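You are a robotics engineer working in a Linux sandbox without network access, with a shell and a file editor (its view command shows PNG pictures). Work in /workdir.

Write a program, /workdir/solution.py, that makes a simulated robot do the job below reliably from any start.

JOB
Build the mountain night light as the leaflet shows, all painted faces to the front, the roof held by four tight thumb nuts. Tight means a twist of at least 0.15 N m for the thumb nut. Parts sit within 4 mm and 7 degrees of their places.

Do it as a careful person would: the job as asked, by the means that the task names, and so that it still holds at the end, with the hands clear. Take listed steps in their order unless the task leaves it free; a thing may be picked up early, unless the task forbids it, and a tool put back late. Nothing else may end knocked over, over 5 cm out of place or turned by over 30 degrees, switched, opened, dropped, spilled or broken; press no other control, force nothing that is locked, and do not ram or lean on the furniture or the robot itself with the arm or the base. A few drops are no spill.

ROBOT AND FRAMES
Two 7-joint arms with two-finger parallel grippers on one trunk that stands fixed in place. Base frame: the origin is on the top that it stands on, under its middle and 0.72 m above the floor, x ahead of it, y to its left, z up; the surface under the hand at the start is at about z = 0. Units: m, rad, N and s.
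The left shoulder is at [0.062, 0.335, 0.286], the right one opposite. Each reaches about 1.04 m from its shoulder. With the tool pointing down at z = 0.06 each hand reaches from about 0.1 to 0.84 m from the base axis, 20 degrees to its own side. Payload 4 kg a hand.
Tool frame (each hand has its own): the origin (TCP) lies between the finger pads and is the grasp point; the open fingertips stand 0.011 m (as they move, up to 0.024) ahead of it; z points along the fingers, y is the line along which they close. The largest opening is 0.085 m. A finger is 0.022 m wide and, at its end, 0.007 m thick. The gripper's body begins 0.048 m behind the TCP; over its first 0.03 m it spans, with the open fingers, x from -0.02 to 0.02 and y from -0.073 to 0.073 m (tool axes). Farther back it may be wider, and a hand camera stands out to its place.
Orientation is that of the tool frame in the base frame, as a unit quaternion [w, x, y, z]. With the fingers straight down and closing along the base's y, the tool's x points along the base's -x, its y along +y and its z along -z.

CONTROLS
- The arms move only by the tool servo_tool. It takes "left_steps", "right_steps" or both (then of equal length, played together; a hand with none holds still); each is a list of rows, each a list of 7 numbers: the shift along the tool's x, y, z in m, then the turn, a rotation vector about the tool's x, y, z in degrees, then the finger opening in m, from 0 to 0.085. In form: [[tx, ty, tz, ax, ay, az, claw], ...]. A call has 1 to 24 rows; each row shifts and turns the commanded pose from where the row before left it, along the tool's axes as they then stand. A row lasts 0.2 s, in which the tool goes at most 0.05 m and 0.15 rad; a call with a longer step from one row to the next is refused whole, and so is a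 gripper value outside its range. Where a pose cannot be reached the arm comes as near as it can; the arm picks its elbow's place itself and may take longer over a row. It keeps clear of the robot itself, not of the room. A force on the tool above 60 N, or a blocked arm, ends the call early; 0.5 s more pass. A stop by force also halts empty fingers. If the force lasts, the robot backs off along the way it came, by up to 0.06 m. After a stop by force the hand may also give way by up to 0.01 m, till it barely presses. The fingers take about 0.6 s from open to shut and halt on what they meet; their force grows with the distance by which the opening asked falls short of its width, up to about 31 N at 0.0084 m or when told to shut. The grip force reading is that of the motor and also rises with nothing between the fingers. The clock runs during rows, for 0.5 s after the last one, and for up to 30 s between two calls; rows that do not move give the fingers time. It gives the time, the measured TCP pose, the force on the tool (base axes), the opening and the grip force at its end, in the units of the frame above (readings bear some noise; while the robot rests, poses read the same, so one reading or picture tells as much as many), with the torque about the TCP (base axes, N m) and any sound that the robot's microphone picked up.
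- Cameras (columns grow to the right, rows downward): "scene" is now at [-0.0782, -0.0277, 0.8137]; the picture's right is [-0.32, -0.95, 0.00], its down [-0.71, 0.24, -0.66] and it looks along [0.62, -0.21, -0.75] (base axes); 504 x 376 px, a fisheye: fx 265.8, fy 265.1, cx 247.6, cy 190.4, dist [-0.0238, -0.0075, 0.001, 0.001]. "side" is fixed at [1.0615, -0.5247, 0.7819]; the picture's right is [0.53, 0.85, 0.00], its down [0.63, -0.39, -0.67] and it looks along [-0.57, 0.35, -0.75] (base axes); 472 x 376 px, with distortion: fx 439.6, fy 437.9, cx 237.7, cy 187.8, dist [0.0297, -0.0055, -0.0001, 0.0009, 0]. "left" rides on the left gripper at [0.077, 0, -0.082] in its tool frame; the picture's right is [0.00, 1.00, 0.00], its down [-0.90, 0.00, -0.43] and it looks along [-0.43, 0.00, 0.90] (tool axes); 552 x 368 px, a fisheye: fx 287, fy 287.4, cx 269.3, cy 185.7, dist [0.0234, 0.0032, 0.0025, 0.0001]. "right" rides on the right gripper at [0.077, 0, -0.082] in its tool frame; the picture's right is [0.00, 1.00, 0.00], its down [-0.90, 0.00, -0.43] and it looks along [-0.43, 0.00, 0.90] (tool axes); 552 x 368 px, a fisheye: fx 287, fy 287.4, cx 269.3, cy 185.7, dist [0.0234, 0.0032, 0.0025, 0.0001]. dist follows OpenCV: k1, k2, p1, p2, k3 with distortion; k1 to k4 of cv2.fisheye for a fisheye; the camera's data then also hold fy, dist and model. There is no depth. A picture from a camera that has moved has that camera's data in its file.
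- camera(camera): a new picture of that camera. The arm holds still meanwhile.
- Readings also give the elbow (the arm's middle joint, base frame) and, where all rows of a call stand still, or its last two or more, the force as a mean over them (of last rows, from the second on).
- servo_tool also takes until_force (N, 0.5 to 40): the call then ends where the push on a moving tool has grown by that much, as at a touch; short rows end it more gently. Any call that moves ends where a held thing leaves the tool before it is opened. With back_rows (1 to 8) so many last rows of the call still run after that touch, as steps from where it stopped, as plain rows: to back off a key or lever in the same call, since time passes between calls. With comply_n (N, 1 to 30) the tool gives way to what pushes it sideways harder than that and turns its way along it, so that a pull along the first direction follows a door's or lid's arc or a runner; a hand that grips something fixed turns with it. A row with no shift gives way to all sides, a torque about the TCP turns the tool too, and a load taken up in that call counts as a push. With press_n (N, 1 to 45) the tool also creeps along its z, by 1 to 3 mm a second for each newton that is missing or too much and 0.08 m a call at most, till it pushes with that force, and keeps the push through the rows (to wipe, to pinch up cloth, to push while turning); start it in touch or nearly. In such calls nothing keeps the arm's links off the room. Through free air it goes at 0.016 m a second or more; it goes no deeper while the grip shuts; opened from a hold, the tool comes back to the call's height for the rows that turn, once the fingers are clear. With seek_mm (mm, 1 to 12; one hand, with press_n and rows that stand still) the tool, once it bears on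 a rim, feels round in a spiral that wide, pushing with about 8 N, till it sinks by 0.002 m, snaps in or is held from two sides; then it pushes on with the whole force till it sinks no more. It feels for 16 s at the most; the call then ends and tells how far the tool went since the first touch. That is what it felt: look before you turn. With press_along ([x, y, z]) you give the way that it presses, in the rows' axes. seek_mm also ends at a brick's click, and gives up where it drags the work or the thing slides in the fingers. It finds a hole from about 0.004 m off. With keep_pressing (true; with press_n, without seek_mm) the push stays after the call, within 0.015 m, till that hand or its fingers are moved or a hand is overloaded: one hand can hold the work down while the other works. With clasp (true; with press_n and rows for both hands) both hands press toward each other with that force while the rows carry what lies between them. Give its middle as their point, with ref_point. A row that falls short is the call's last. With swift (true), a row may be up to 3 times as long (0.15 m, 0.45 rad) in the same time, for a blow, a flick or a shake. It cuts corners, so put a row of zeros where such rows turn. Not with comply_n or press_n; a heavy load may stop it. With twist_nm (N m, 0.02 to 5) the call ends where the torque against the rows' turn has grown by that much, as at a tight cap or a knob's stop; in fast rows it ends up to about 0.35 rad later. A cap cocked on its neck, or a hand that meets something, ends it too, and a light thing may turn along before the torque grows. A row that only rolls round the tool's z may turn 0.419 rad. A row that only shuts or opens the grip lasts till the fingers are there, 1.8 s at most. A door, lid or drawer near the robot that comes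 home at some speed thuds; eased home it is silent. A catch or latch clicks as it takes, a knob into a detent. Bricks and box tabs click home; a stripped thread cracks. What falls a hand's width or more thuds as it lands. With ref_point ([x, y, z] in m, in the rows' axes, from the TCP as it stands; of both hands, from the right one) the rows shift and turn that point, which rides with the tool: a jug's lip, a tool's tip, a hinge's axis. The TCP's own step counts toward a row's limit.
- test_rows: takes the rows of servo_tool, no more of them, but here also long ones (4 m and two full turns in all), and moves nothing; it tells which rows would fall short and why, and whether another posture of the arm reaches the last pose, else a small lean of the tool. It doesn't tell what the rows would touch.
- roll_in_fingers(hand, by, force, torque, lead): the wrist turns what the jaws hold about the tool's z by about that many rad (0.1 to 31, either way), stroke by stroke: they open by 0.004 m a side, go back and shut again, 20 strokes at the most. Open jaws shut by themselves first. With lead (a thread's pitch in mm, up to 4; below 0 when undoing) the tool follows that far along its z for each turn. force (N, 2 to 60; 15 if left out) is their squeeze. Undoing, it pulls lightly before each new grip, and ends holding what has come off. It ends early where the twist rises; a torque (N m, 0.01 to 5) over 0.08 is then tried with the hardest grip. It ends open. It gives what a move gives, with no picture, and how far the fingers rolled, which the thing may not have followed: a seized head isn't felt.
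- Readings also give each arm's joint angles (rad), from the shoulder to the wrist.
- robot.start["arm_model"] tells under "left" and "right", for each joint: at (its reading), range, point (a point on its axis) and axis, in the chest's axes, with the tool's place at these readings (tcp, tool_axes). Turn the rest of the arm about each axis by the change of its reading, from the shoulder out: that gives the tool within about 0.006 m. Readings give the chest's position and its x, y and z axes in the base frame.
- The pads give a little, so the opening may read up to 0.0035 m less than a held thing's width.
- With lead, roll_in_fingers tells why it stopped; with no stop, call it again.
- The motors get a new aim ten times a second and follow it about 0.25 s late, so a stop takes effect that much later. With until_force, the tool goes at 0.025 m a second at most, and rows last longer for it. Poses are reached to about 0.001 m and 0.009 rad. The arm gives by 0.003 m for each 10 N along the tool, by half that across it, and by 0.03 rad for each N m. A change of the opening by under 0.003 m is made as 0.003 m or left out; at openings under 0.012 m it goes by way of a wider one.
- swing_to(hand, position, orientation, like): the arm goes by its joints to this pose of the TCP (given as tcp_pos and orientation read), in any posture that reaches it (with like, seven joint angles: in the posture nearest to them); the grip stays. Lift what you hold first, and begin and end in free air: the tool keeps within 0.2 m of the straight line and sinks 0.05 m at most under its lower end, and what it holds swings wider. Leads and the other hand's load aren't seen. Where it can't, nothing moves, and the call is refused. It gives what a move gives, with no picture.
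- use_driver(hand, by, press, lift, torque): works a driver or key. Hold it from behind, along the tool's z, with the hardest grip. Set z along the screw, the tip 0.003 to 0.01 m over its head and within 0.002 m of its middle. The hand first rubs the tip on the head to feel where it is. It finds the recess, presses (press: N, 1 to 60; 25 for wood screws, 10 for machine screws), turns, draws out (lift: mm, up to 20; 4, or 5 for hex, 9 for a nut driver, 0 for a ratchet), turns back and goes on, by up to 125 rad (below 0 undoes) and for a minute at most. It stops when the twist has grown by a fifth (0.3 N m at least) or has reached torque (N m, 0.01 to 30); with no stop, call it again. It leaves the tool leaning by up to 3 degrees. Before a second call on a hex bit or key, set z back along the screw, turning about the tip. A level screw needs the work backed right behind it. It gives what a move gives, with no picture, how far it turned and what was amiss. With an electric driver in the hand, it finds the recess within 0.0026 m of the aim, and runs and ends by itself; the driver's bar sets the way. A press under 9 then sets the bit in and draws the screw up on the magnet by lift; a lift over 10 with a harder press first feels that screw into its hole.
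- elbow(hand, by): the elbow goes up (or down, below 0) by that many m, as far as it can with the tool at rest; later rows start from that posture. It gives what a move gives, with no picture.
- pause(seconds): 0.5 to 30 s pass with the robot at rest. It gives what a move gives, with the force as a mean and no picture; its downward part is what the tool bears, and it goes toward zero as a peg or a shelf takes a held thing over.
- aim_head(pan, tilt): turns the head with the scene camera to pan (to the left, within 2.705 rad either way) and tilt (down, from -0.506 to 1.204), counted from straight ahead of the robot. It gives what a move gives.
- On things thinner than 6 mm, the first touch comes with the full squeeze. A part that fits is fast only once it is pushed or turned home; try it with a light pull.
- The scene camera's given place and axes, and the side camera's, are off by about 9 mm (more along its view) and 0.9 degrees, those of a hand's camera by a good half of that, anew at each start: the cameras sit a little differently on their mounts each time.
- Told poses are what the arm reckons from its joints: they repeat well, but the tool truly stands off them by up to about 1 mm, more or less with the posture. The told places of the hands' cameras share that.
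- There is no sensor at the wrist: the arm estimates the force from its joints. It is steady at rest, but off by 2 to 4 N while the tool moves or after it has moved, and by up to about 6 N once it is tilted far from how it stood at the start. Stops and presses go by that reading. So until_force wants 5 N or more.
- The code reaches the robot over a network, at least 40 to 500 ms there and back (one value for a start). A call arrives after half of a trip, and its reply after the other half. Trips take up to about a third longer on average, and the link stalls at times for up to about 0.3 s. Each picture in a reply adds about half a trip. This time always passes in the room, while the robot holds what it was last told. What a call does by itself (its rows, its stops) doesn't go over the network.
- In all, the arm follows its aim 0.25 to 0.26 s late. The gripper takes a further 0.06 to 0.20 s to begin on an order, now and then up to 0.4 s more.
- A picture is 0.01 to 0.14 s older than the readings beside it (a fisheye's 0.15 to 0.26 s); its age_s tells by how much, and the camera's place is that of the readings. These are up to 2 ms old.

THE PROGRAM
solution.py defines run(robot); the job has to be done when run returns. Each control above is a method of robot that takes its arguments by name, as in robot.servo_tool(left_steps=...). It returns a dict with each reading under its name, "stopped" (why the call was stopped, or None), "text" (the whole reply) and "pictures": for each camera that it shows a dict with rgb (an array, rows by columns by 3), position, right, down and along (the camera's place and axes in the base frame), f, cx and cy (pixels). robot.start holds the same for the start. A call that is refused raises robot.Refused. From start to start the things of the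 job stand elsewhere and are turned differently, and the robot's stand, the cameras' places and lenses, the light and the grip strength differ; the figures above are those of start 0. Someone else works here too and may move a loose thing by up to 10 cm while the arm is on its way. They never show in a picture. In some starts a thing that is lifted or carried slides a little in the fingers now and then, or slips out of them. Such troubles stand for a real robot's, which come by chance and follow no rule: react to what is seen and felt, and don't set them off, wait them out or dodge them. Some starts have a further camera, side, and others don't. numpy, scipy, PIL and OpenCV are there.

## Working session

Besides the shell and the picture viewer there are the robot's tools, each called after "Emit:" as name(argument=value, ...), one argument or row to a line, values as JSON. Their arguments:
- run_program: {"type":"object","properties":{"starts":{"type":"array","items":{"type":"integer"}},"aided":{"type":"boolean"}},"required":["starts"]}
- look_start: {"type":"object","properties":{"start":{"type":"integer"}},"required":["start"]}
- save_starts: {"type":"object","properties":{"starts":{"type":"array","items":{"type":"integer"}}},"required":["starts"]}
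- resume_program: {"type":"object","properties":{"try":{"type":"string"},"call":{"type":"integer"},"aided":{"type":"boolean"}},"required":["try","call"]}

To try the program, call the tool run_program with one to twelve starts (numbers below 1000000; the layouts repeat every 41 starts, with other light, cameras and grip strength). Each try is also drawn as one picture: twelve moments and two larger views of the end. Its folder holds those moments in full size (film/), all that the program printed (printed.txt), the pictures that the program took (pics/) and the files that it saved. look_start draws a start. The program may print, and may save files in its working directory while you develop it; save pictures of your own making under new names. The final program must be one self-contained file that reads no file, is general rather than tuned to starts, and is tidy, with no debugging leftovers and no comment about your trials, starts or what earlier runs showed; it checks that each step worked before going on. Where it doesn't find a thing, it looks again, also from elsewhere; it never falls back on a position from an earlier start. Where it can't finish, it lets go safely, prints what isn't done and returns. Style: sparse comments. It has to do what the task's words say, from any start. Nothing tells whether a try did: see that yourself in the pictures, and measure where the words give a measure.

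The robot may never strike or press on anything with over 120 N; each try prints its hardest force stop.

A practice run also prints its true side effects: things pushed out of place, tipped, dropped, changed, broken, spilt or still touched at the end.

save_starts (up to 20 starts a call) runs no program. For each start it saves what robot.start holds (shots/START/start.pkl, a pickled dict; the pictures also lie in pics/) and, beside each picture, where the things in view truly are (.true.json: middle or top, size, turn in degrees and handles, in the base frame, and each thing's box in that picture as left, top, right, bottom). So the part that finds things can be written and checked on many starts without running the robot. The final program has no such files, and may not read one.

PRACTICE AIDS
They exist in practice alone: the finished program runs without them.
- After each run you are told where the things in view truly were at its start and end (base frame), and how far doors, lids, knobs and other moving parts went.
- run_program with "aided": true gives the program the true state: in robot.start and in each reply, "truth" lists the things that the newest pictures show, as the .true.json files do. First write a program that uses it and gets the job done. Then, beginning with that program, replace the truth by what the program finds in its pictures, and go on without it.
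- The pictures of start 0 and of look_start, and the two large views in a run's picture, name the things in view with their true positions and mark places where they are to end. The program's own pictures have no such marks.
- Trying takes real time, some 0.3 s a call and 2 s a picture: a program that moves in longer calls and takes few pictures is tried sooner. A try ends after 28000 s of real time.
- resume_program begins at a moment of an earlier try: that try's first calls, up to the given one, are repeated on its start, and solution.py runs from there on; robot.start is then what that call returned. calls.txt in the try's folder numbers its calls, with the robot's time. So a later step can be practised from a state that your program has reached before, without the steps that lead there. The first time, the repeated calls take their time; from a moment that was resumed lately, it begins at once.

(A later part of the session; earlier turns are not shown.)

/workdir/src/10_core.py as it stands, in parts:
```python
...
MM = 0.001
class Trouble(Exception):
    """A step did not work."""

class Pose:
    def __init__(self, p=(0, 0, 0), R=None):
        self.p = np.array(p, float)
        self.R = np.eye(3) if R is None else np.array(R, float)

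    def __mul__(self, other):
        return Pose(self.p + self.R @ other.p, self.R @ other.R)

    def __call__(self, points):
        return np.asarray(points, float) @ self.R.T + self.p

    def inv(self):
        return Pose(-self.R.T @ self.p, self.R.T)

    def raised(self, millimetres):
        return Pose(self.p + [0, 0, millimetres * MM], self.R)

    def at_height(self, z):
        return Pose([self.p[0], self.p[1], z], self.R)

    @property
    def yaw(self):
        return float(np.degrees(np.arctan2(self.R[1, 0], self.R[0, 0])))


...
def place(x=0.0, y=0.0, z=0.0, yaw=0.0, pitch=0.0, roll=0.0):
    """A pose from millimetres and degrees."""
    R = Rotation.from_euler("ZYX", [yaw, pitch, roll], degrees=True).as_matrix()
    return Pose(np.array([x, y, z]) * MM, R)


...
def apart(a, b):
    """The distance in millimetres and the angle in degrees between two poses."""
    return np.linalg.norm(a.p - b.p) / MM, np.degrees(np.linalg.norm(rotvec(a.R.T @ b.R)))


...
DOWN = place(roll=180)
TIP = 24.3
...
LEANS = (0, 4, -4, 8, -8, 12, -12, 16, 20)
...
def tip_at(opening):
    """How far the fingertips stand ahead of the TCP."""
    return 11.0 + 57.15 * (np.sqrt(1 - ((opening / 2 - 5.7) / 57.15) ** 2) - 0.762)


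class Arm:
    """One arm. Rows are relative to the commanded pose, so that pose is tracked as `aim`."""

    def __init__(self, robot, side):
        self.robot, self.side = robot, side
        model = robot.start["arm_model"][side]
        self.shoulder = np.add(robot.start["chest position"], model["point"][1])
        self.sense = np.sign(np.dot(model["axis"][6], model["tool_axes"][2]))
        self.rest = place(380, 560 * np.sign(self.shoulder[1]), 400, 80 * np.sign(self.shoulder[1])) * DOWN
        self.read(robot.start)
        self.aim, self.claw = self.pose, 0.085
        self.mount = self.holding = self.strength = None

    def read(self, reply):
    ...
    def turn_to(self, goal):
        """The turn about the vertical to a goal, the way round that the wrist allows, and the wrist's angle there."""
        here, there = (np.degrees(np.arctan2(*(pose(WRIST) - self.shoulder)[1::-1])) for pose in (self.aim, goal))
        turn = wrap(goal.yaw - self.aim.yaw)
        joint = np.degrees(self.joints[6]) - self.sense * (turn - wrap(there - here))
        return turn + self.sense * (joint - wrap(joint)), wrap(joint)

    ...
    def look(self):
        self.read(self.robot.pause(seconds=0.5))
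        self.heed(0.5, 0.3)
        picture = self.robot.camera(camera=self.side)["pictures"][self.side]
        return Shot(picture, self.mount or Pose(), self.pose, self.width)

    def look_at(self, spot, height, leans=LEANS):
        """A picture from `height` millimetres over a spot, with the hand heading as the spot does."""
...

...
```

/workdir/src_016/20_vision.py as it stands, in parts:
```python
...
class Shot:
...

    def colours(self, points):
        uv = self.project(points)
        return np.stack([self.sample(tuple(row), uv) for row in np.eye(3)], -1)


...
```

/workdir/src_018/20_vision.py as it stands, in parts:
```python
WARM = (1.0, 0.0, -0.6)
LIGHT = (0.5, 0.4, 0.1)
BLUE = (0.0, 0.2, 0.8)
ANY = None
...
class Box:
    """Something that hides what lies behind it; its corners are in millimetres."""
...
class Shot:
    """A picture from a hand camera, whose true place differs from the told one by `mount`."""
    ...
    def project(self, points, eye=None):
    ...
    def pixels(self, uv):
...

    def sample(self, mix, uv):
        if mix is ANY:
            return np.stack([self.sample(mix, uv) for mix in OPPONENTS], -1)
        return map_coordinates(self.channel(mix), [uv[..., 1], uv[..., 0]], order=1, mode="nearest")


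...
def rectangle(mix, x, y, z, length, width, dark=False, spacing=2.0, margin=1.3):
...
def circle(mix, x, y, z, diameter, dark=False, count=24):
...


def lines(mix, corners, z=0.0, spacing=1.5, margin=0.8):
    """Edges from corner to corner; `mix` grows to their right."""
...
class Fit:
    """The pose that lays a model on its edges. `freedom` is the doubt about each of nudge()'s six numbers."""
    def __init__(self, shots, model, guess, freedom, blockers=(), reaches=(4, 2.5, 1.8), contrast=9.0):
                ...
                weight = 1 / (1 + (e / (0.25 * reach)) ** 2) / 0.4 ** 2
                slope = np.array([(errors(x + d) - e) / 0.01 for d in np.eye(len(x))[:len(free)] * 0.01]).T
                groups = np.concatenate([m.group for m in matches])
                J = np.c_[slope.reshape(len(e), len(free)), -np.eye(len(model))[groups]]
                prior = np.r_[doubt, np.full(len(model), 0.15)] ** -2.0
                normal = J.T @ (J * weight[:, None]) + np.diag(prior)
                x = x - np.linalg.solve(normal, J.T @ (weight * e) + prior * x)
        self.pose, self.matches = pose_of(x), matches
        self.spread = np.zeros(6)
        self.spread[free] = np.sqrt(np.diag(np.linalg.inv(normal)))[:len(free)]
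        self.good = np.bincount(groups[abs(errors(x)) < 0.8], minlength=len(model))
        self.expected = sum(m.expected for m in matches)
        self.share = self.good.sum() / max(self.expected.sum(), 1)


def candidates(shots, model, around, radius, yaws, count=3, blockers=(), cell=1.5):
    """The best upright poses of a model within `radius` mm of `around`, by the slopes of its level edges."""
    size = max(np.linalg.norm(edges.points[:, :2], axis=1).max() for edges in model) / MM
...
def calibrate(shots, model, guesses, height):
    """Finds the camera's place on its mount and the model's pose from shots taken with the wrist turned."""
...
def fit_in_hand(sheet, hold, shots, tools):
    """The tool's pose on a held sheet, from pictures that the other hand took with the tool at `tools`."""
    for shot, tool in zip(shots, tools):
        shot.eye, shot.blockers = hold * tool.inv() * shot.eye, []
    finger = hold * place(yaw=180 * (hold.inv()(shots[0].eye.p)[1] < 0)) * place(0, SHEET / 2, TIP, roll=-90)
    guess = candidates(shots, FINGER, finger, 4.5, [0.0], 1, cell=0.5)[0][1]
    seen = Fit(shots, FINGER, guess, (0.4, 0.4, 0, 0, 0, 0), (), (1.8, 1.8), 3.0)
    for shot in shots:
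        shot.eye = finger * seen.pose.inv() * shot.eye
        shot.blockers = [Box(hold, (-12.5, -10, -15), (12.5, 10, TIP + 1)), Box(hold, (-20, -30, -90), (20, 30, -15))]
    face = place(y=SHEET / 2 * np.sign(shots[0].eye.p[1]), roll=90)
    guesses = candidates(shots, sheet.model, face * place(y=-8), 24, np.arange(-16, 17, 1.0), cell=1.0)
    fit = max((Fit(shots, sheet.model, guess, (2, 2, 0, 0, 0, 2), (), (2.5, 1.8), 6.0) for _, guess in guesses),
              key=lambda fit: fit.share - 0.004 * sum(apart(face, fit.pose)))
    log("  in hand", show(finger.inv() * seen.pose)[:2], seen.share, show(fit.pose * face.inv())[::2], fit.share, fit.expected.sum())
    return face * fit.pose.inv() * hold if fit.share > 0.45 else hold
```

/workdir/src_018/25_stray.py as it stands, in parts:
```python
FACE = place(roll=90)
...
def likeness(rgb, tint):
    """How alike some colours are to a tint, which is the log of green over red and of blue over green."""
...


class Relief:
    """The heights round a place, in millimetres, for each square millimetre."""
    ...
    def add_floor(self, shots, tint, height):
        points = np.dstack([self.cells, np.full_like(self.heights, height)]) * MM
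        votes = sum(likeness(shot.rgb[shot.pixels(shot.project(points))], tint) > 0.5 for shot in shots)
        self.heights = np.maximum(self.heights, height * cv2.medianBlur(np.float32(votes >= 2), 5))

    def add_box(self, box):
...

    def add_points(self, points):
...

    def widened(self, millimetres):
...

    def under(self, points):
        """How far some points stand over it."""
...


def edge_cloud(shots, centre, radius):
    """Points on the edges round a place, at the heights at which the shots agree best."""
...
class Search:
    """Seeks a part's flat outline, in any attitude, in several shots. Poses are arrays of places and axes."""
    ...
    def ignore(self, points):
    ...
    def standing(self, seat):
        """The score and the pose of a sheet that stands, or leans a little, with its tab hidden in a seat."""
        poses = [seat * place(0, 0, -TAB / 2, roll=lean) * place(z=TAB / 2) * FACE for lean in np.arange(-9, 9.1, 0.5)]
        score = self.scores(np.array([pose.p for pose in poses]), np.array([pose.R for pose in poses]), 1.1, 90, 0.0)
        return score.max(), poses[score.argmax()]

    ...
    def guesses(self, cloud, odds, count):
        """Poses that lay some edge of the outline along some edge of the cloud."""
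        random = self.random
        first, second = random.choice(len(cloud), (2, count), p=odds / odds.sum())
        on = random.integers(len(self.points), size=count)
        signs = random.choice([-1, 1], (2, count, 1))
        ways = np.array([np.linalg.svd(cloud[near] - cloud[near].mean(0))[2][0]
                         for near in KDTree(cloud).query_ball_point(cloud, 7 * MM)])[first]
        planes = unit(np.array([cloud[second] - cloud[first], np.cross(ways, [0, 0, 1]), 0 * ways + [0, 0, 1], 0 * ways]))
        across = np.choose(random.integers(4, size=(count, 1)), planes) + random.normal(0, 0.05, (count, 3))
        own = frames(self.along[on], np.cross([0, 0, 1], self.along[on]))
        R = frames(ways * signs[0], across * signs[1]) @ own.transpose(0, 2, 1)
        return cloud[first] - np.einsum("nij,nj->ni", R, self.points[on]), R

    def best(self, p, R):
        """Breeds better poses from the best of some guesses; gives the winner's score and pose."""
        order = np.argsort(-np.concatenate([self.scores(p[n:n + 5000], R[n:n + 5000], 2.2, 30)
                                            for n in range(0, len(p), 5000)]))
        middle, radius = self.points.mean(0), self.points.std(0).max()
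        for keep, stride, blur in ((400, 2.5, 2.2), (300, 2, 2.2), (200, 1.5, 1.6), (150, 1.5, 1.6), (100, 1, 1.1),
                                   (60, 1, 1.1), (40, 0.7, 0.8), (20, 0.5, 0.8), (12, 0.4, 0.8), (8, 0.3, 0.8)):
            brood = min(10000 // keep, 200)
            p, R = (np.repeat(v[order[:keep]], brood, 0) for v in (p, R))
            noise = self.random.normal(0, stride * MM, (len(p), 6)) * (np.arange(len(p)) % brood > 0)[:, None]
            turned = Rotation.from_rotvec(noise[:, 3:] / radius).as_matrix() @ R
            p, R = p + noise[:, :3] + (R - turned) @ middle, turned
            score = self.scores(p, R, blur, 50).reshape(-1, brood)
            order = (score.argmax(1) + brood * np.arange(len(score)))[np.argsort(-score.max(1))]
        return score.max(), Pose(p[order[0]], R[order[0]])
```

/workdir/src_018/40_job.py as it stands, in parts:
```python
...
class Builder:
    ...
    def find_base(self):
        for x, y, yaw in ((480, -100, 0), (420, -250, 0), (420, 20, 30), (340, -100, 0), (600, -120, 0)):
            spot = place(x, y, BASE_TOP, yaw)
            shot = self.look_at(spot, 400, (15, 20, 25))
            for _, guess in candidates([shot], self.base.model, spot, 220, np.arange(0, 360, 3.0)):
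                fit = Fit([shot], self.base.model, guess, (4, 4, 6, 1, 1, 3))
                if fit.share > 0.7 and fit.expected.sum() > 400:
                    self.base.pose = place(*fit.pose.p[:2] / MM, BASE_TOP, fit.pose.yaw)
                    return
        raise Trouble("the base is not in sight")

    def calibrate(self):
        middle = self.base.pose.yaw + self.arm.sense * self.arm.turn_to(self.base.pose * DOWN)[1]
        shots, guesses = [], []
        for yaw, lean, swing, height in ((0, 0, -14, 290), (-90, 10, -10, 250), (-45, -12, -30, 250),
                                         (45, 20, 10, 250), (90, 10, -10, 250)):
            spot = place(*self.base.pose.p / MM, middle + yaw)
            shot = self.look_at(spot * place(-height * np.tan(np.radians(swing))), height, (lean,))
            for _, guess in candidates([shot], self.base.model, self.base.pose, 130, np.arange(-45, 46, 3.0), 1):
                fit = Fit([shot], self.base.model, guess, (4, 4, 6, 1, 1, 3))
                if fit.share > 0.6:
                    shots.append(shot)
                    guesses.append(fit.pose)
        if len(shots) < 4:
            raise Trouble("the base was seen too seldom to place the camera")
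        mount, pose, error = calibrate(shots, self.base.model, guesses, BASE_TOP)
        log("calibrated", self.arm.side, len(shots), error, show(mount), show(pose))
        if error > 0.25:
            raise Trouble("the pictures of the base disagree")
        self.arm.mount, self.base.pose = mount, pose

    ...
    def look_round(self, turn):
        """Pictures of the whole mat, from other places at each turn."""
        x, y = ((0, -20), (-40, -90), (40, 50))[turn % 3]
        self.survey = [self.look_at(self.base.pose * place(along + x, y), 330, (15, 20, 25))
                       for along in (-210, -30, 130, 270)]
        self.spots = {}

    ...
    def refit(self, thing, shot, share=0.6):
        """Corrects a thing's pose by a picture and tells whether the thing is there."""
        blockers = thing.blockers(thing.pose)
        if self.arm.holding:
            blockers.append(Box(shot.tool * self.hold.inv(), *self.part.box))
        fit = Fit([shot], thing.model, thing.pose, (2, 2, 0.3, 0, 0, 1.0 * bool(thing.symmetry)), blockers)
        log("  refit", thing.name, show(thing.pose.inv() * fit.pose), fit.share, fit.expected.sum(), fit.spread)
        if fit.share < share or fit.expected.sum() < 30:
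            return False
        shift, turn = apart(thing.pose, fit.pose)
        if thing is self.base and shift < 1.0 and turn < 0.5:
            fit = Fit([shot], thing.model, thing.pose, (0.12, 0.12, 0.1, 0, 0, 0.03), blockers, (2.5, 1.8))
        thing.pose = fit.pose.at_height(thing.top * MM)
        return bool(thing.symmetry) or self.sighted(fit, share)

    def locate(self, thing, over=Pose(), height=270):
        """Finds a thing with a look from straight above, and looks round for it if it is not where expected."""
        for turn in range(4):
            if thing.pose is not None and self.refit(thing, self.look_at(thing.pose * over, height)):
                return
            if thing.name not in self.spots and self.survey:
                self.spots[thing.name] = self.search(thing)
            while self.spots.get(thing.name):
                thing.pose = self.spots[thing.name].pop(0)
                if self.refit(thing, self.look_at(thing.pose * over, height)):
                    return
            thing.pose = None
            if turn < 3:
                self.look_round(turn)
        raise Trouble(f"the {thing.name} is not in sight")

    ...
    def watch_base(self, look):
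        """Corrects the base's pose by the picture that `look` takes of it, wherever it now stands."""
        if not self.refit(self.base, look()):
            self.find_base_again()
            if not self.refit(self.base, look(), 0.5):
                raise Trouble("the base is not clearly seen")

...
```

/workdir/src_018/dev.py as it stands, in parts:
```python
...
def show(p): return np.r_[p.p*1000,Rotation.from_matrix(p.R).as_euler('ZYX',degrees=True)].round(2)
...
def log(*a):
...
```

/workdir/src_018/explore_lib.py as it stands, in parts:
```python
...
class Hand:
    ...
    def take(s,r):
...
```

View /workdir/start0/pics/000_side.png

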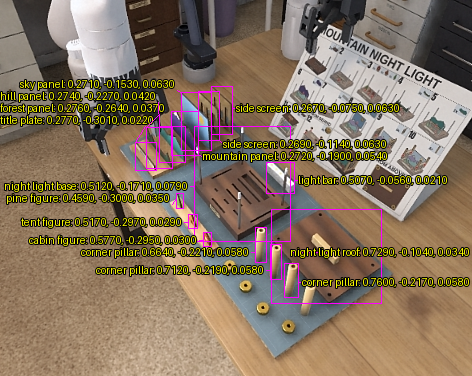

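```bash
cd /workdir && cat > src/30_kit.py <<'E'


# The kit, in millimetres. Each thing's frame has x along its length, y to the back and z up.
MAT_TOP, RACK_TOP, BASE_TOP = 8.0, 20.0, 34.0
TAB, SHEET = 12.0, 4.0
PILLAR_TOP, ROOF_TOP, ROD_TOP, NUT_TOP = 100.0, 105.0, 116.0, 119.0
RODS = [(-78, 58), (78, 58), (-78, -58), (78, -58)]
SLOTS = {"title plate": (0, -60, 50, 3.6), "pine": (-42, -39, 11, 3.6), "tent": (0, -39, 16, 3.6),
         "cabin": (40, -39, 20, 3.6), "forest": (0, -18, 62, 3.6), "hill": (0, 2, 74, 3.6),
         "mountain": (0, 22, 86, 3.6), "light bar": (0, 40.5, 90.5, 15.4), "sky": (0, 59, 98, 3.6),
         "left screen": (-78, 0, 3.6, 56), "right screen": (78, 0, 3.6, 56)}
WOOD, WHITE, MAT, LED = (-0.15, -0.3), (0.0, 0.0), (0.1, 0.03), (-0.15, -0.7)


def base_model(filled=()):
    slots = [rectangle(LIGHT, x, y, 0, a, b, dark=True) for name, (x, y, a, b) in SLOTS.items() if name not in filled]
    return [*slots, rectangle(WARM, 0, 0, 0, 180, 140, spacing=3.0, margin=4.0)]


def roof_model(z=0.0):
    return [rectangle(WARM, 0, 0, z, 180, 140, spacing=3.0, margin=4.0),
            rectangle(LIGHT, 0, 0, z + 22, 70, 14, margin=3.0)]


def grip(x=0.0, z=0.0, lean=0.0, yaw=0.0):
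    """The tool's pose on a part, with the fingertips at x, z. A positive lean raises the camera."""
    return place(x, 0, z, yaw, -lean) * DOWN * place(z=-TIP)


def grips(x, z, leans=LEANS, yaws=(0, 180)):
    return [grip(x, z, lean, yaw) for yaw in yaws for lean in leans]


def side_grips(spans, depth, sides=(0, 180)):
    """Grips for a part that lies, with their widths. A span is its middle's x and z, its width and its slant."""
    return [(place(x, 0, z, side) * FACE * place(z=depth / 2 - tip_at(width), yaw=slant + turn), width)
            for x, z, width, slant in spans for side in sides for turn in (0, 180)]


class Thing:
    """Something that is found by the edges on its top. It looks the same after a turn of `symmetry` degrees."""

    def __init__(self, name, size, model, symmetry=180, floor=MAT_TOP, height=0.0):
        length, depth, self.hang = size
        self.name, self.model, self.symmetry, self.top, self.height = name, model, symmetry, floor + self.hang, height
        self.box = (-length / 2, -depth / 2, -self.hang), (length / 2, depth / 2, height)
        self.pose, self.spots, self.load = None, [], {}

    def blockers(self, pose):
        return [Box(pose * seat, *part.box) for seat, part in self.load.values()]


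class Part(Thing):
    """Something that is carried by one of its `holds`, on which the jaws read `width`.

    Once it has fallen over, it is found by its `outline` and its `tints` and taken by one of its `pinches`.
    """

    def __init__(self, name, size, model, width, holds, outline=(), tints=(WOOD, WOOD), pinches=(), **more):
        super().__init__(name, size, model, **more)
        self.width, self.holds, self.outline, self.tints, self.pinches = width, holds, outline, tints, list(pinches)
        self.rim = width if self.symmetry else 0.0


class Sheet(Part):
    """A part with a tab. Its frame lies in the middle of its shoulder."""

    def __init__(self, name, rack, stall, paint, skyline, holds, spans, windows=()):
        x, y, length, width = SLOTS[name]
        self.rack, self.stall, self.slot = rack, place(*stall), place(x, y, yaw=0 if length > width else 90)
        (half, height), tab = np.max(skyline, 0), max(length, width) / 2
        foot = [(half, 0), (tab, 0), (tab, -11.2), (-tab, -11.2), (-tab, 0), (-half, 0)]
        outline = [lines(ANY, corners + corners[:1]) for corners in (skyline + foot, *windows)]
        pinches = side_grips(spans, SHEET)
        for point, inward in zip(outline[0].points[3::7] / MM, outline[0].up[3::7]):
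            lean = np.degrees(np.arctan2(inward[0], -inward[1]))
            pinches += [(grip(*(point + 11 * inward)[:2], lean + more) * place(yaw=turn), SHEET)
                        for more in (0, 30, -30) for turn in (0, 180)]
        super().__init__(name, (2 * half, 2 * SHEET, TAB), (), SHEET, holds, outline, (WOOD, paint), pinches,
                         height=height)
        rack.load[name] = self.stall, self


class Kit:
    def __init__(self):
        holes = [circle(WARM, x, y, 0, 7.2, dark=True, count=12) for x, y in RODS]
        lights = [circle(BLUE, x, 0, 0, 6, dark=True, count=10) for x in (-34, -17, 0, 17, 34)]
        self.base = Thing("base", (180, 140, 26), base_model(), 360)
        self.racks = panels, figures = (
            Thing("panel rack", (130.5, 256, 12), [rectangle(WARM, 0, 0, 0, 130.5, 256, spacing=3.0, margin=3.0)]),
            Thing("figure rack", (164, 28, 12), [rectangle(WARM, 0, 0, 0, 164, 28, margin=2.0)]))
        self.bar = Part(
            "light bar", (90, 15, 26), [rectangle(BLUE, 0, 0, 0, 89.5, 15, margin=2.5), *lights],
            15, grips(8, -9, (8, 12), (0,)) + [grip(-8, -9, 8, 180)], [rectangle(ANY, 0, -13, 0, 90, 26)],
            (WHITE, WHITE), side_grips([(x, -13, 26, 0) for x in (-26, 26, -38, 38)], 12))
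        self.pillar = Part(
            "pillar", (16, 16, 100), [circle(LIGHT, 0, 0, 0, 7.0, dark=True, count=16), circle(WARM, 0, 0, 0, 16)],
            16, grips(0, -18, yaws=(0,)) + grips(0, -18, (0,), range(30, 360, 30)), [rectangle(ANY, 0, -50, 0, 17, 100)],
            pinches=side_grips([(0, z, 16, 90) for z in (-60, -72, -85, -45)], 12, range(0, 360, 20)), symmetry=0)
        self.roof = Part("roof", (180, 140, 5), roof_model() + holes, 14, grips(0, 5, yaws=(0,)),
                         floor=RACK_TOP, height=22)
        self.nut = Part(
            "nut", (24, 24, 14), [circle(WARM, 0, 0, 0, 6.8, dark=True, count=16), circle(WARM, 0, 0, 0, 22.4, count=32)],
            22.7, [grip(0, abs(lean) / 8 - 11.5, lean, yaw) for lean in LEANS for yaw in (0, 30, -30, 60, -60, 90, -90)],
            symmetry=0)
        screen = (WOOD, [(-45, 98), (45, 98)], grips(0, 72),
                  [(x, z, 10.5, 90) for x in (-13, 13, -39.5, 39.5) for z in (45, 32)],
                  [[(x - 8, 16), (x + 8, 16), (x + 8, 75), (x - 8, 75)] for x in (-26, 0, 26)])
        self.sheets = [
            Sheet("title plate", panels, (0, -113), WHITE, [(-50, 16), (50, 16)],
                  [grip(side * x, z, lean, yaw) for side, yaw in ((1, 0), (-1, 180))
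                   for x, z, lean in ((18, 5.5, 13), (26, 6, 16), (32, 6, 18), (38, 6.5, 22))],
                  [(-13, 2, 27.5, 0), (13, 2, 27.5, 0), (-39, 8, 16, 0), (39, 8, 16, 0)]),
            Sheet("pine", figures, (-60, 0), (0.33, -0.72), [(-9, 10), (0, 42), (9, 10)],
                  grips(0, 18, (-4, 4, -6, 6)), [(0, -1, 18, 90), (0, -13, 11, 90)]),
            Sheet("tent", figures, (-2, 0), (-0.42, -0.56), [(-14, 4), (0, 30), (14, 4)],
                  grips(0, 14, (4, -4)), [(0, -3, 28, 90), (0, -13, 16, 90)]),
            Sheet("cabin", figures, (58, 0), (-0.9, -0.22), [(-12, 19), (0, 31), (12, 19)],
                  grips(0, 16, (6, -6, 8, -8)), [(0, -1, 24, 90), (0, -13, 20, 90)]),
            Sheet("forest", panels, (0, -76), (0.3, -0.27),
                  [(-64, 16), (-62, 16), (-51, 46), (-41, 16), (-31, 38), (-23, 16), (41, 16), (50, 42), (59, 16),
                   (64, 16)],
                  grips(-21, 6, (0, 4, -4)) + [grip(-22 - lean / 5, 7 + lean / 10, lean, 180) for lean in range(8, 25, 4)],
                  [(18, 2, 27.5, 0), (26, 2, 27.5, 0)]),
            Sheet("hill", panels, (0, -39), (0.45, -0.05), [(-64, 24), (-42, 38), (-16, 30), (30, 56), (64, 30)],
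                  grips(15, 30), [(-19, 11.5, 46, 0), (-50, 19, 38, 0)]),
            Sheet("mountain", panels, (0, -2), (-0.2, 0.5), [(-64, 45), (-26, 80), (4, 53), (25, 63), (64, 35)],
                  grips(-24, 58), [(8, 24, 71, 0), (25, 26, 74, 0)]),
            Sheet("sky", panels, (0, 35), (0.15, 0.07), [(-64, 98), (64, 98)], grips(0, 72), []),
            Sheet("left screen", panels, (0, 74), *screen),
            Sheet("right screen", panels, (0, 113), *screen)]
        self.loose = [*self.racks, self.bar, self.pillar, self.roof, self.nut]


PALM = (((-20, -44, -80), (20, 44, -14)), ((-14, -67, -95), (14, 67, -45)), ((-38, -40, -250), (38, 40, -90)),
        ((37, -19, -135), (97, 19, -80)), ((-56, -25, -135), (-37, 25, -80)))
FINGER = [lines(LIGHT, [(-7, 34), (-7, 5), (7, 5), (7, 34)], 7.0, 1.0),
          lines(ANY, [(-10.8, 34), (-10.8, 2), (-8, -1), (8, -1), (10.8, 2), (10.8, 34)], 5.0, 1.0),
          circle(LIGHT, 0, 23, 13, 2.8, dark=True, count=10)]


def hand(opening):
    """The hand as boxes in the tool's frame."""
    boxes, tip = list(PALM), tip_at(opening)
    for side in (1, -1):
        for breadth, thickness, back in ((11, 6.5, 0), (11, 13, 7), (14, 31, 37)):
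            low, high = sorted((side * opening / 2, side * (opening / 2 + thickness)))
            boxes.append(((-breadth, low, tip - 60), (breadth, high, tip - back)))
    return boxes


@cache
def hand_points(opening):
    grids = [np.meshgrid(*[np.linspace(a, b, int((b - a) / 7) + 2) for a, b in zip(*box)]) for box in hand(opening)]
    faces = [np.stack(grid, -1).take([0, -1], axis).reshape(-1, 3) for grid in grids for axis in range(3)]
    return np.unique(np.vstack(faces), axis=0) * MM


def gap(pose, points, boxes=PALM):
    """The distances in millimetres from some points to the nearest of some boxes."""
    points = pose.inv()(points) / MM
    return np.min([np.linalg.norm(points - np.clip(points, low, high), axis=1) for low, high in boxes], 0)


def post(x, y, top, radius):
    """Points on an upright cylinder."""
    return np.array([(x + radius * np.cos(a), y + radius * np.sin(a), z)
                     for a in np.arange(8) * np.pi / 4 for z in np.arange(top, 20, -8.0)]) * MM
E
cat > src/35_scene.py <<'E'


class Scene(Kit):
    """Where the kit's things are, as the camera of the arm at work sees them."""

    def __init__(self, robot):
        super().__init__()
        self.arm, self.idle = Arm(robot, "right"), Arm(robot, "left")
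        self.posts = np.vstack([post(*rod, ROD_TOP, 3) for rod in RODS])

    def find_base(self):
        for x, y, yaw in ((480, -100, 0), (420, -250, 0), (420, 20, 30), (340, -100, 0), (600, -120, 0)):
            spot = place(x, y, BASE_TOP, yaw)
            shot = self.arm.look_at(spot, 400, (15, 20, 25))
            for _, guess in candidates([shot], self.base.model, spot, 220, np.arange(0, 360, 3.0)):
                fit = Fit([shot], self.base.model, guess, (4, 4, 6, 1, 1, 3))
                if fit.share > 0.7 and fit.expected.sum() > 400:
                    self.base.pose = place(*fit.pose.p[:2] / MM, BASE_TOP, fit.pose.yaw)
                    return
        raise Trouble("the base is not in sight")

    def place_camera(self):
        middle = self.base.pose.yaw + self.arm.sense * self.arm.turn_to(self.base.pose * DOWN)[1]
        shots, guesses = [], []
        for yaw, lean, swing, height in ((0, 0, -14, 290), (-90, 10, -10, 250), (-45, -12, -30, 250),
                                         (45, 20, 10, 250), (90, 10, -10, 250)):
            spot = place(*self.base.pose.p / MM, middle + yaw)
            shot = self.arm.look_at(spot * place(-height * np.tan(np.radians(swing))), height, (lean,))
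            for _, guess in candidates([shot], self.base.model, self.base.pose, 130, np.arange(-45, 46, 3.0), 1):
                fit = Fit([shot], self.base.model, guess, (4, 4, 6, 1, 1, 3))
                if fit.share > 0.6:
                    shots.append(shot)
                    guesses.append(fit.pose)
        if len(shots) < 4:
            raise Trouble("the base was seen too seldom to place the camera")
        mount, pose, error = calibrate(shots, self.base.model, guesses, BASE_TOP)
        log("calibrated", self.arm.side, len(shots), error, show(mount), show(pose))
        if error > 0.25:
            raise Trouble("the pictures of the base disagree")
        self.arm.mount, self.base.pose = mount, pose

    def look_round(self, turn):
        """Pictures of the whole mat, from other places at each turn."""
        x, y = ((0, -20), (-40, -120), (40, 60))[turn]
        return [self.arm.look_at(self.base.pose * place(along + x, y), 330, (15, 20, 25))
                for along in (-210, -30, 130, 270)]

    def search(self, thing, shots, levels=(0.0,)):
        """Notes the places where some pictures seem to show a thing, the likeliest first."""
        yaws = np.arange(-thing.symmetry / 2, thing.symmetry / 2, 3.0) if thing.symmetry else [0.0]
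        thing.spots = []
        for level in levels:
            around, found = self.base.pose.at_height((thing.top + level) * MM), []
            for _, guess in candidates(shots, thing.model, around, 450, yaws, 3 if thing.symmetry else 10):
                fit = Fit(shots, thing.model, guess, (3, 3, 0, 0, 0, 3 * bool(thing.symmetry)), thing.blockers(guess))
                x, y, _ = (self.base.pose.inv() * fit.pose).p / MM
                log("  search", thing.name, _, show(self.base.pose.inv() * fit.pose), fit.share, fit.good, fit.expected)
                if fit.shows(0.55) and (abs(x) > 95 or abs(y) > 75):
                    alike = not thing.symmetry and fit.share > 0.87
                    found.append(((-1, np.hypot(x, y)) if alike else (-fit.share, 0), fit.pose))
            thing.spots += [pose for _, pose in sorted(found, key=lambda entry: entry[0])]

    def refit(self, thing, shot, share=0.6):
        """Corrects a thing's pose by a picture and tells whether the thing is there."""
        blockers = thing.blockers(thing.pose)
        fit = Fit([shot], thing.model, thing.pose, (2, 2, 0.3, 0, 0, 1.0 * bool(thing.symmetry)), blockers)
        log("  refit", thing.name, show(thing.pose.inv() * fit.pose)[:4], fit.share, fit.expected.sum())
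        if fit.share < share or fit.expected.sum() < 30:
            return False
        shift, turn = apart(thing.pose, fit.pose)
        if thing is self.base and shift < 1.0 and turn < 0.5:
            fit = Fit([shot], thing.model, thing.pose, (0.12, 0.12, 0.1, 0, 0, 0.03), blockers, (2.5, 1.8))
        thing.pose = fit.pose.at_height(thing.pose.p[2])
        return bool(thing.symmetry) or fit.shows(share)

    def locate(self, thing, over=Pose(), height=270, turns=3):
        """Finds a thing with a look from straight above, and looks round for it if it is not where expected."""
        for turn in range(turns + 1):
            while thing.pose or thing.spots:
                thing.pose = thing.pose or thing.spots.pop(0)
                if self.refit(thing, self.arm.look_at(thing.pose * over, height)):
                    return
                thing.pose = None
            if turn < turns:
                self.search(thing, self.look_round(turn), (0, -8, 12, -12) if turn else (0,))
        raise Missing(f"the {thing.name} is not in sight")

    def find_base_again(self):
        shot = self.arm.look_at(self.base.pose * place(30), 420)
        last = self.base.pose
        for _, self.base.pose in candidates([shot], self.base.model, last, 130, np.arange(-45, 46, 3.0)):
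            if self.refit(self.base, shot, 0.5):
                return
        self.base.pose = last
        raise Missing("the base is not in sight")

    def watch_base(self, look):
        """Corrects the base's pose by the picture that `look` takes of it, wherever it now stands."""
        if not self.refit(self.base, look()):
            self.find_base_again()
            if not self.refit(self.base, look(), 0.5):
                raise Trouble("the base is not clearly seen")

    def find_fallen(self, part, shots, centre):
        """The score and the pose of a part that lies anyhow near a place, and the relief of all else."""
        relief, rims = Relief(centre, 300), []
        relief.add_floor(shots, MAT, MAT_TOP)
        for thing in (self.base, *self.racks, self.roof):
            for pose in [thing.pose] if thing.pose else thing.spots[:1]:
                low, (x, y, _) = thing.box
                relief.add_box(Box(pose, low, (x, y, 0)))
                rims += [pose(rectangle(ANY, 0, 0, z, 2 * x, 2 * y, margin=0).points) for z in (0, -thing.hang)]
                for name, (seat, other) in thing.load.items():
                    if name != part.name:
                        relief.add_box(Box(pose * seat, *other.box))
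        relief.add_points(self.base.pose(self.posts))
        cloud = edge_cloud(shots, centre, 150)
        cloud = cloud[relief.widened(2).under(cloud) > 1.8]
        if len(cloud) < 10:
            return 0.0, None, relief
        search = Search(shots, part, relief)
        search.ignore(np.vstack(rims))
        score, pose = search.best(*search.guesses(cloud, np.exp(-np.hypot(*(cloud - centre).T[:2]) / 0.05), 60000))
        if part is self.bar:
            lights = np.array([edges.points.mean(0) for edges in part.model[1:]])
            pose = max((pose, pose * place(z=-part.hang) * DOWN),
                       key=lambda pose: sum(likeness(shot.colours(pose(lights)), LED).sum() for shot in shots))
        relief.add_points(cloud[(gap(pose, cloud, [part.box]) > 5) & (relief.widened(2).under(cloud) > 5)])
        log("  fallen", score, show(self.base.pose.inv() * pose), len(cloud))
        return score, pose, relief
E
python3 - <<'E'
s=open('/workdir/src/10_core.py').read()
s=s.replace('''class Pose:''','''class Missing(Trouble):
    """Something was not found."""


class Pose:''',1)
s=s.replace('''        self.mount = self.holding = self.strength = None''','''        self.mount = self.holding = self.strength = self.part = self.hold = None''')
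s=s.replace('''        return Shot(picture, self.mount or Pose(), self.pose, self.width)
''','''        shot = Shot(picture, self.mount or Pose(), self.pose, self.width)
        if self.holding:
            shot.blockers.append(Box(self.pose * self.hold.inv(), *self.part.box))
        return shot
''')
s=s.replace('''so that pose is tracked as `aim`."""''','''so that pose is tracked as `aim`.

    While it carries a `part`, `holding` is the jaws' width and `hold` is the tool's pose on the part.
    """''')
open('/workdir/src/10_core.py','w').write(s)
s=open('/workdir/src/20_vision.py').read()
s=s.replace('''    def sample(self, mix, uv):''','''    def colours(self, points):
        return self.rgb[self.pixels(self.project(points))]

    def sample(self, mix, uv):''')
s=s.replace('''        self.share = self.good.sum() / max(self.expected.sum(), 1)
''','''        self.share = self.good.sum() / max(self.expected.sum(), 1)

    def shows(self, share):
        return self.share > share and self.expected.sum() > 24 and (self.good >= 0.6 * share * self.expected).all()
''')
s=s.replace('''        self.spread = np.zeros(6)
        self.spread[free] = np.sqrt(np.diag(np.linalg.inv(normal)))[:len(free)]
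''','')
s=s.replace("sheet.model","sheet.outline")
open('/workdir/src/20_vision.py','w').write(s)
s=open('/workdir/src/25_stray.py').read()
s=s.replace("likeness(shot.rgb[shot.pixels(shot.project(points))], tint)","likeness(shot.colours(points), tint)")
s=s.replace("return score.max(), poses[score.argmax()]","return score.max(), poses[score.argmax()] * FACE.inv()")
s=s.replace("return score.max(), Pose(p[order[0]], R[order[0]])","return score.max(), Pose(p[order[0]], R[order[0]]) * FACE.inv()")
s=s.replace('''        return cloud[first] - np.einsum("nij,nj->ni", R, self.points[on]), R''','''        upper = self.points[on] + np.sign(R[:, 2]) * [0, 0, self.part.rim / 2 * MM]
        return cloud[first] - np.einsum("nij,nj->ni", R, upper), R''')
open('/workdir/src/25_stray.py','w').write(s)
E
```

```text
(no output)
```

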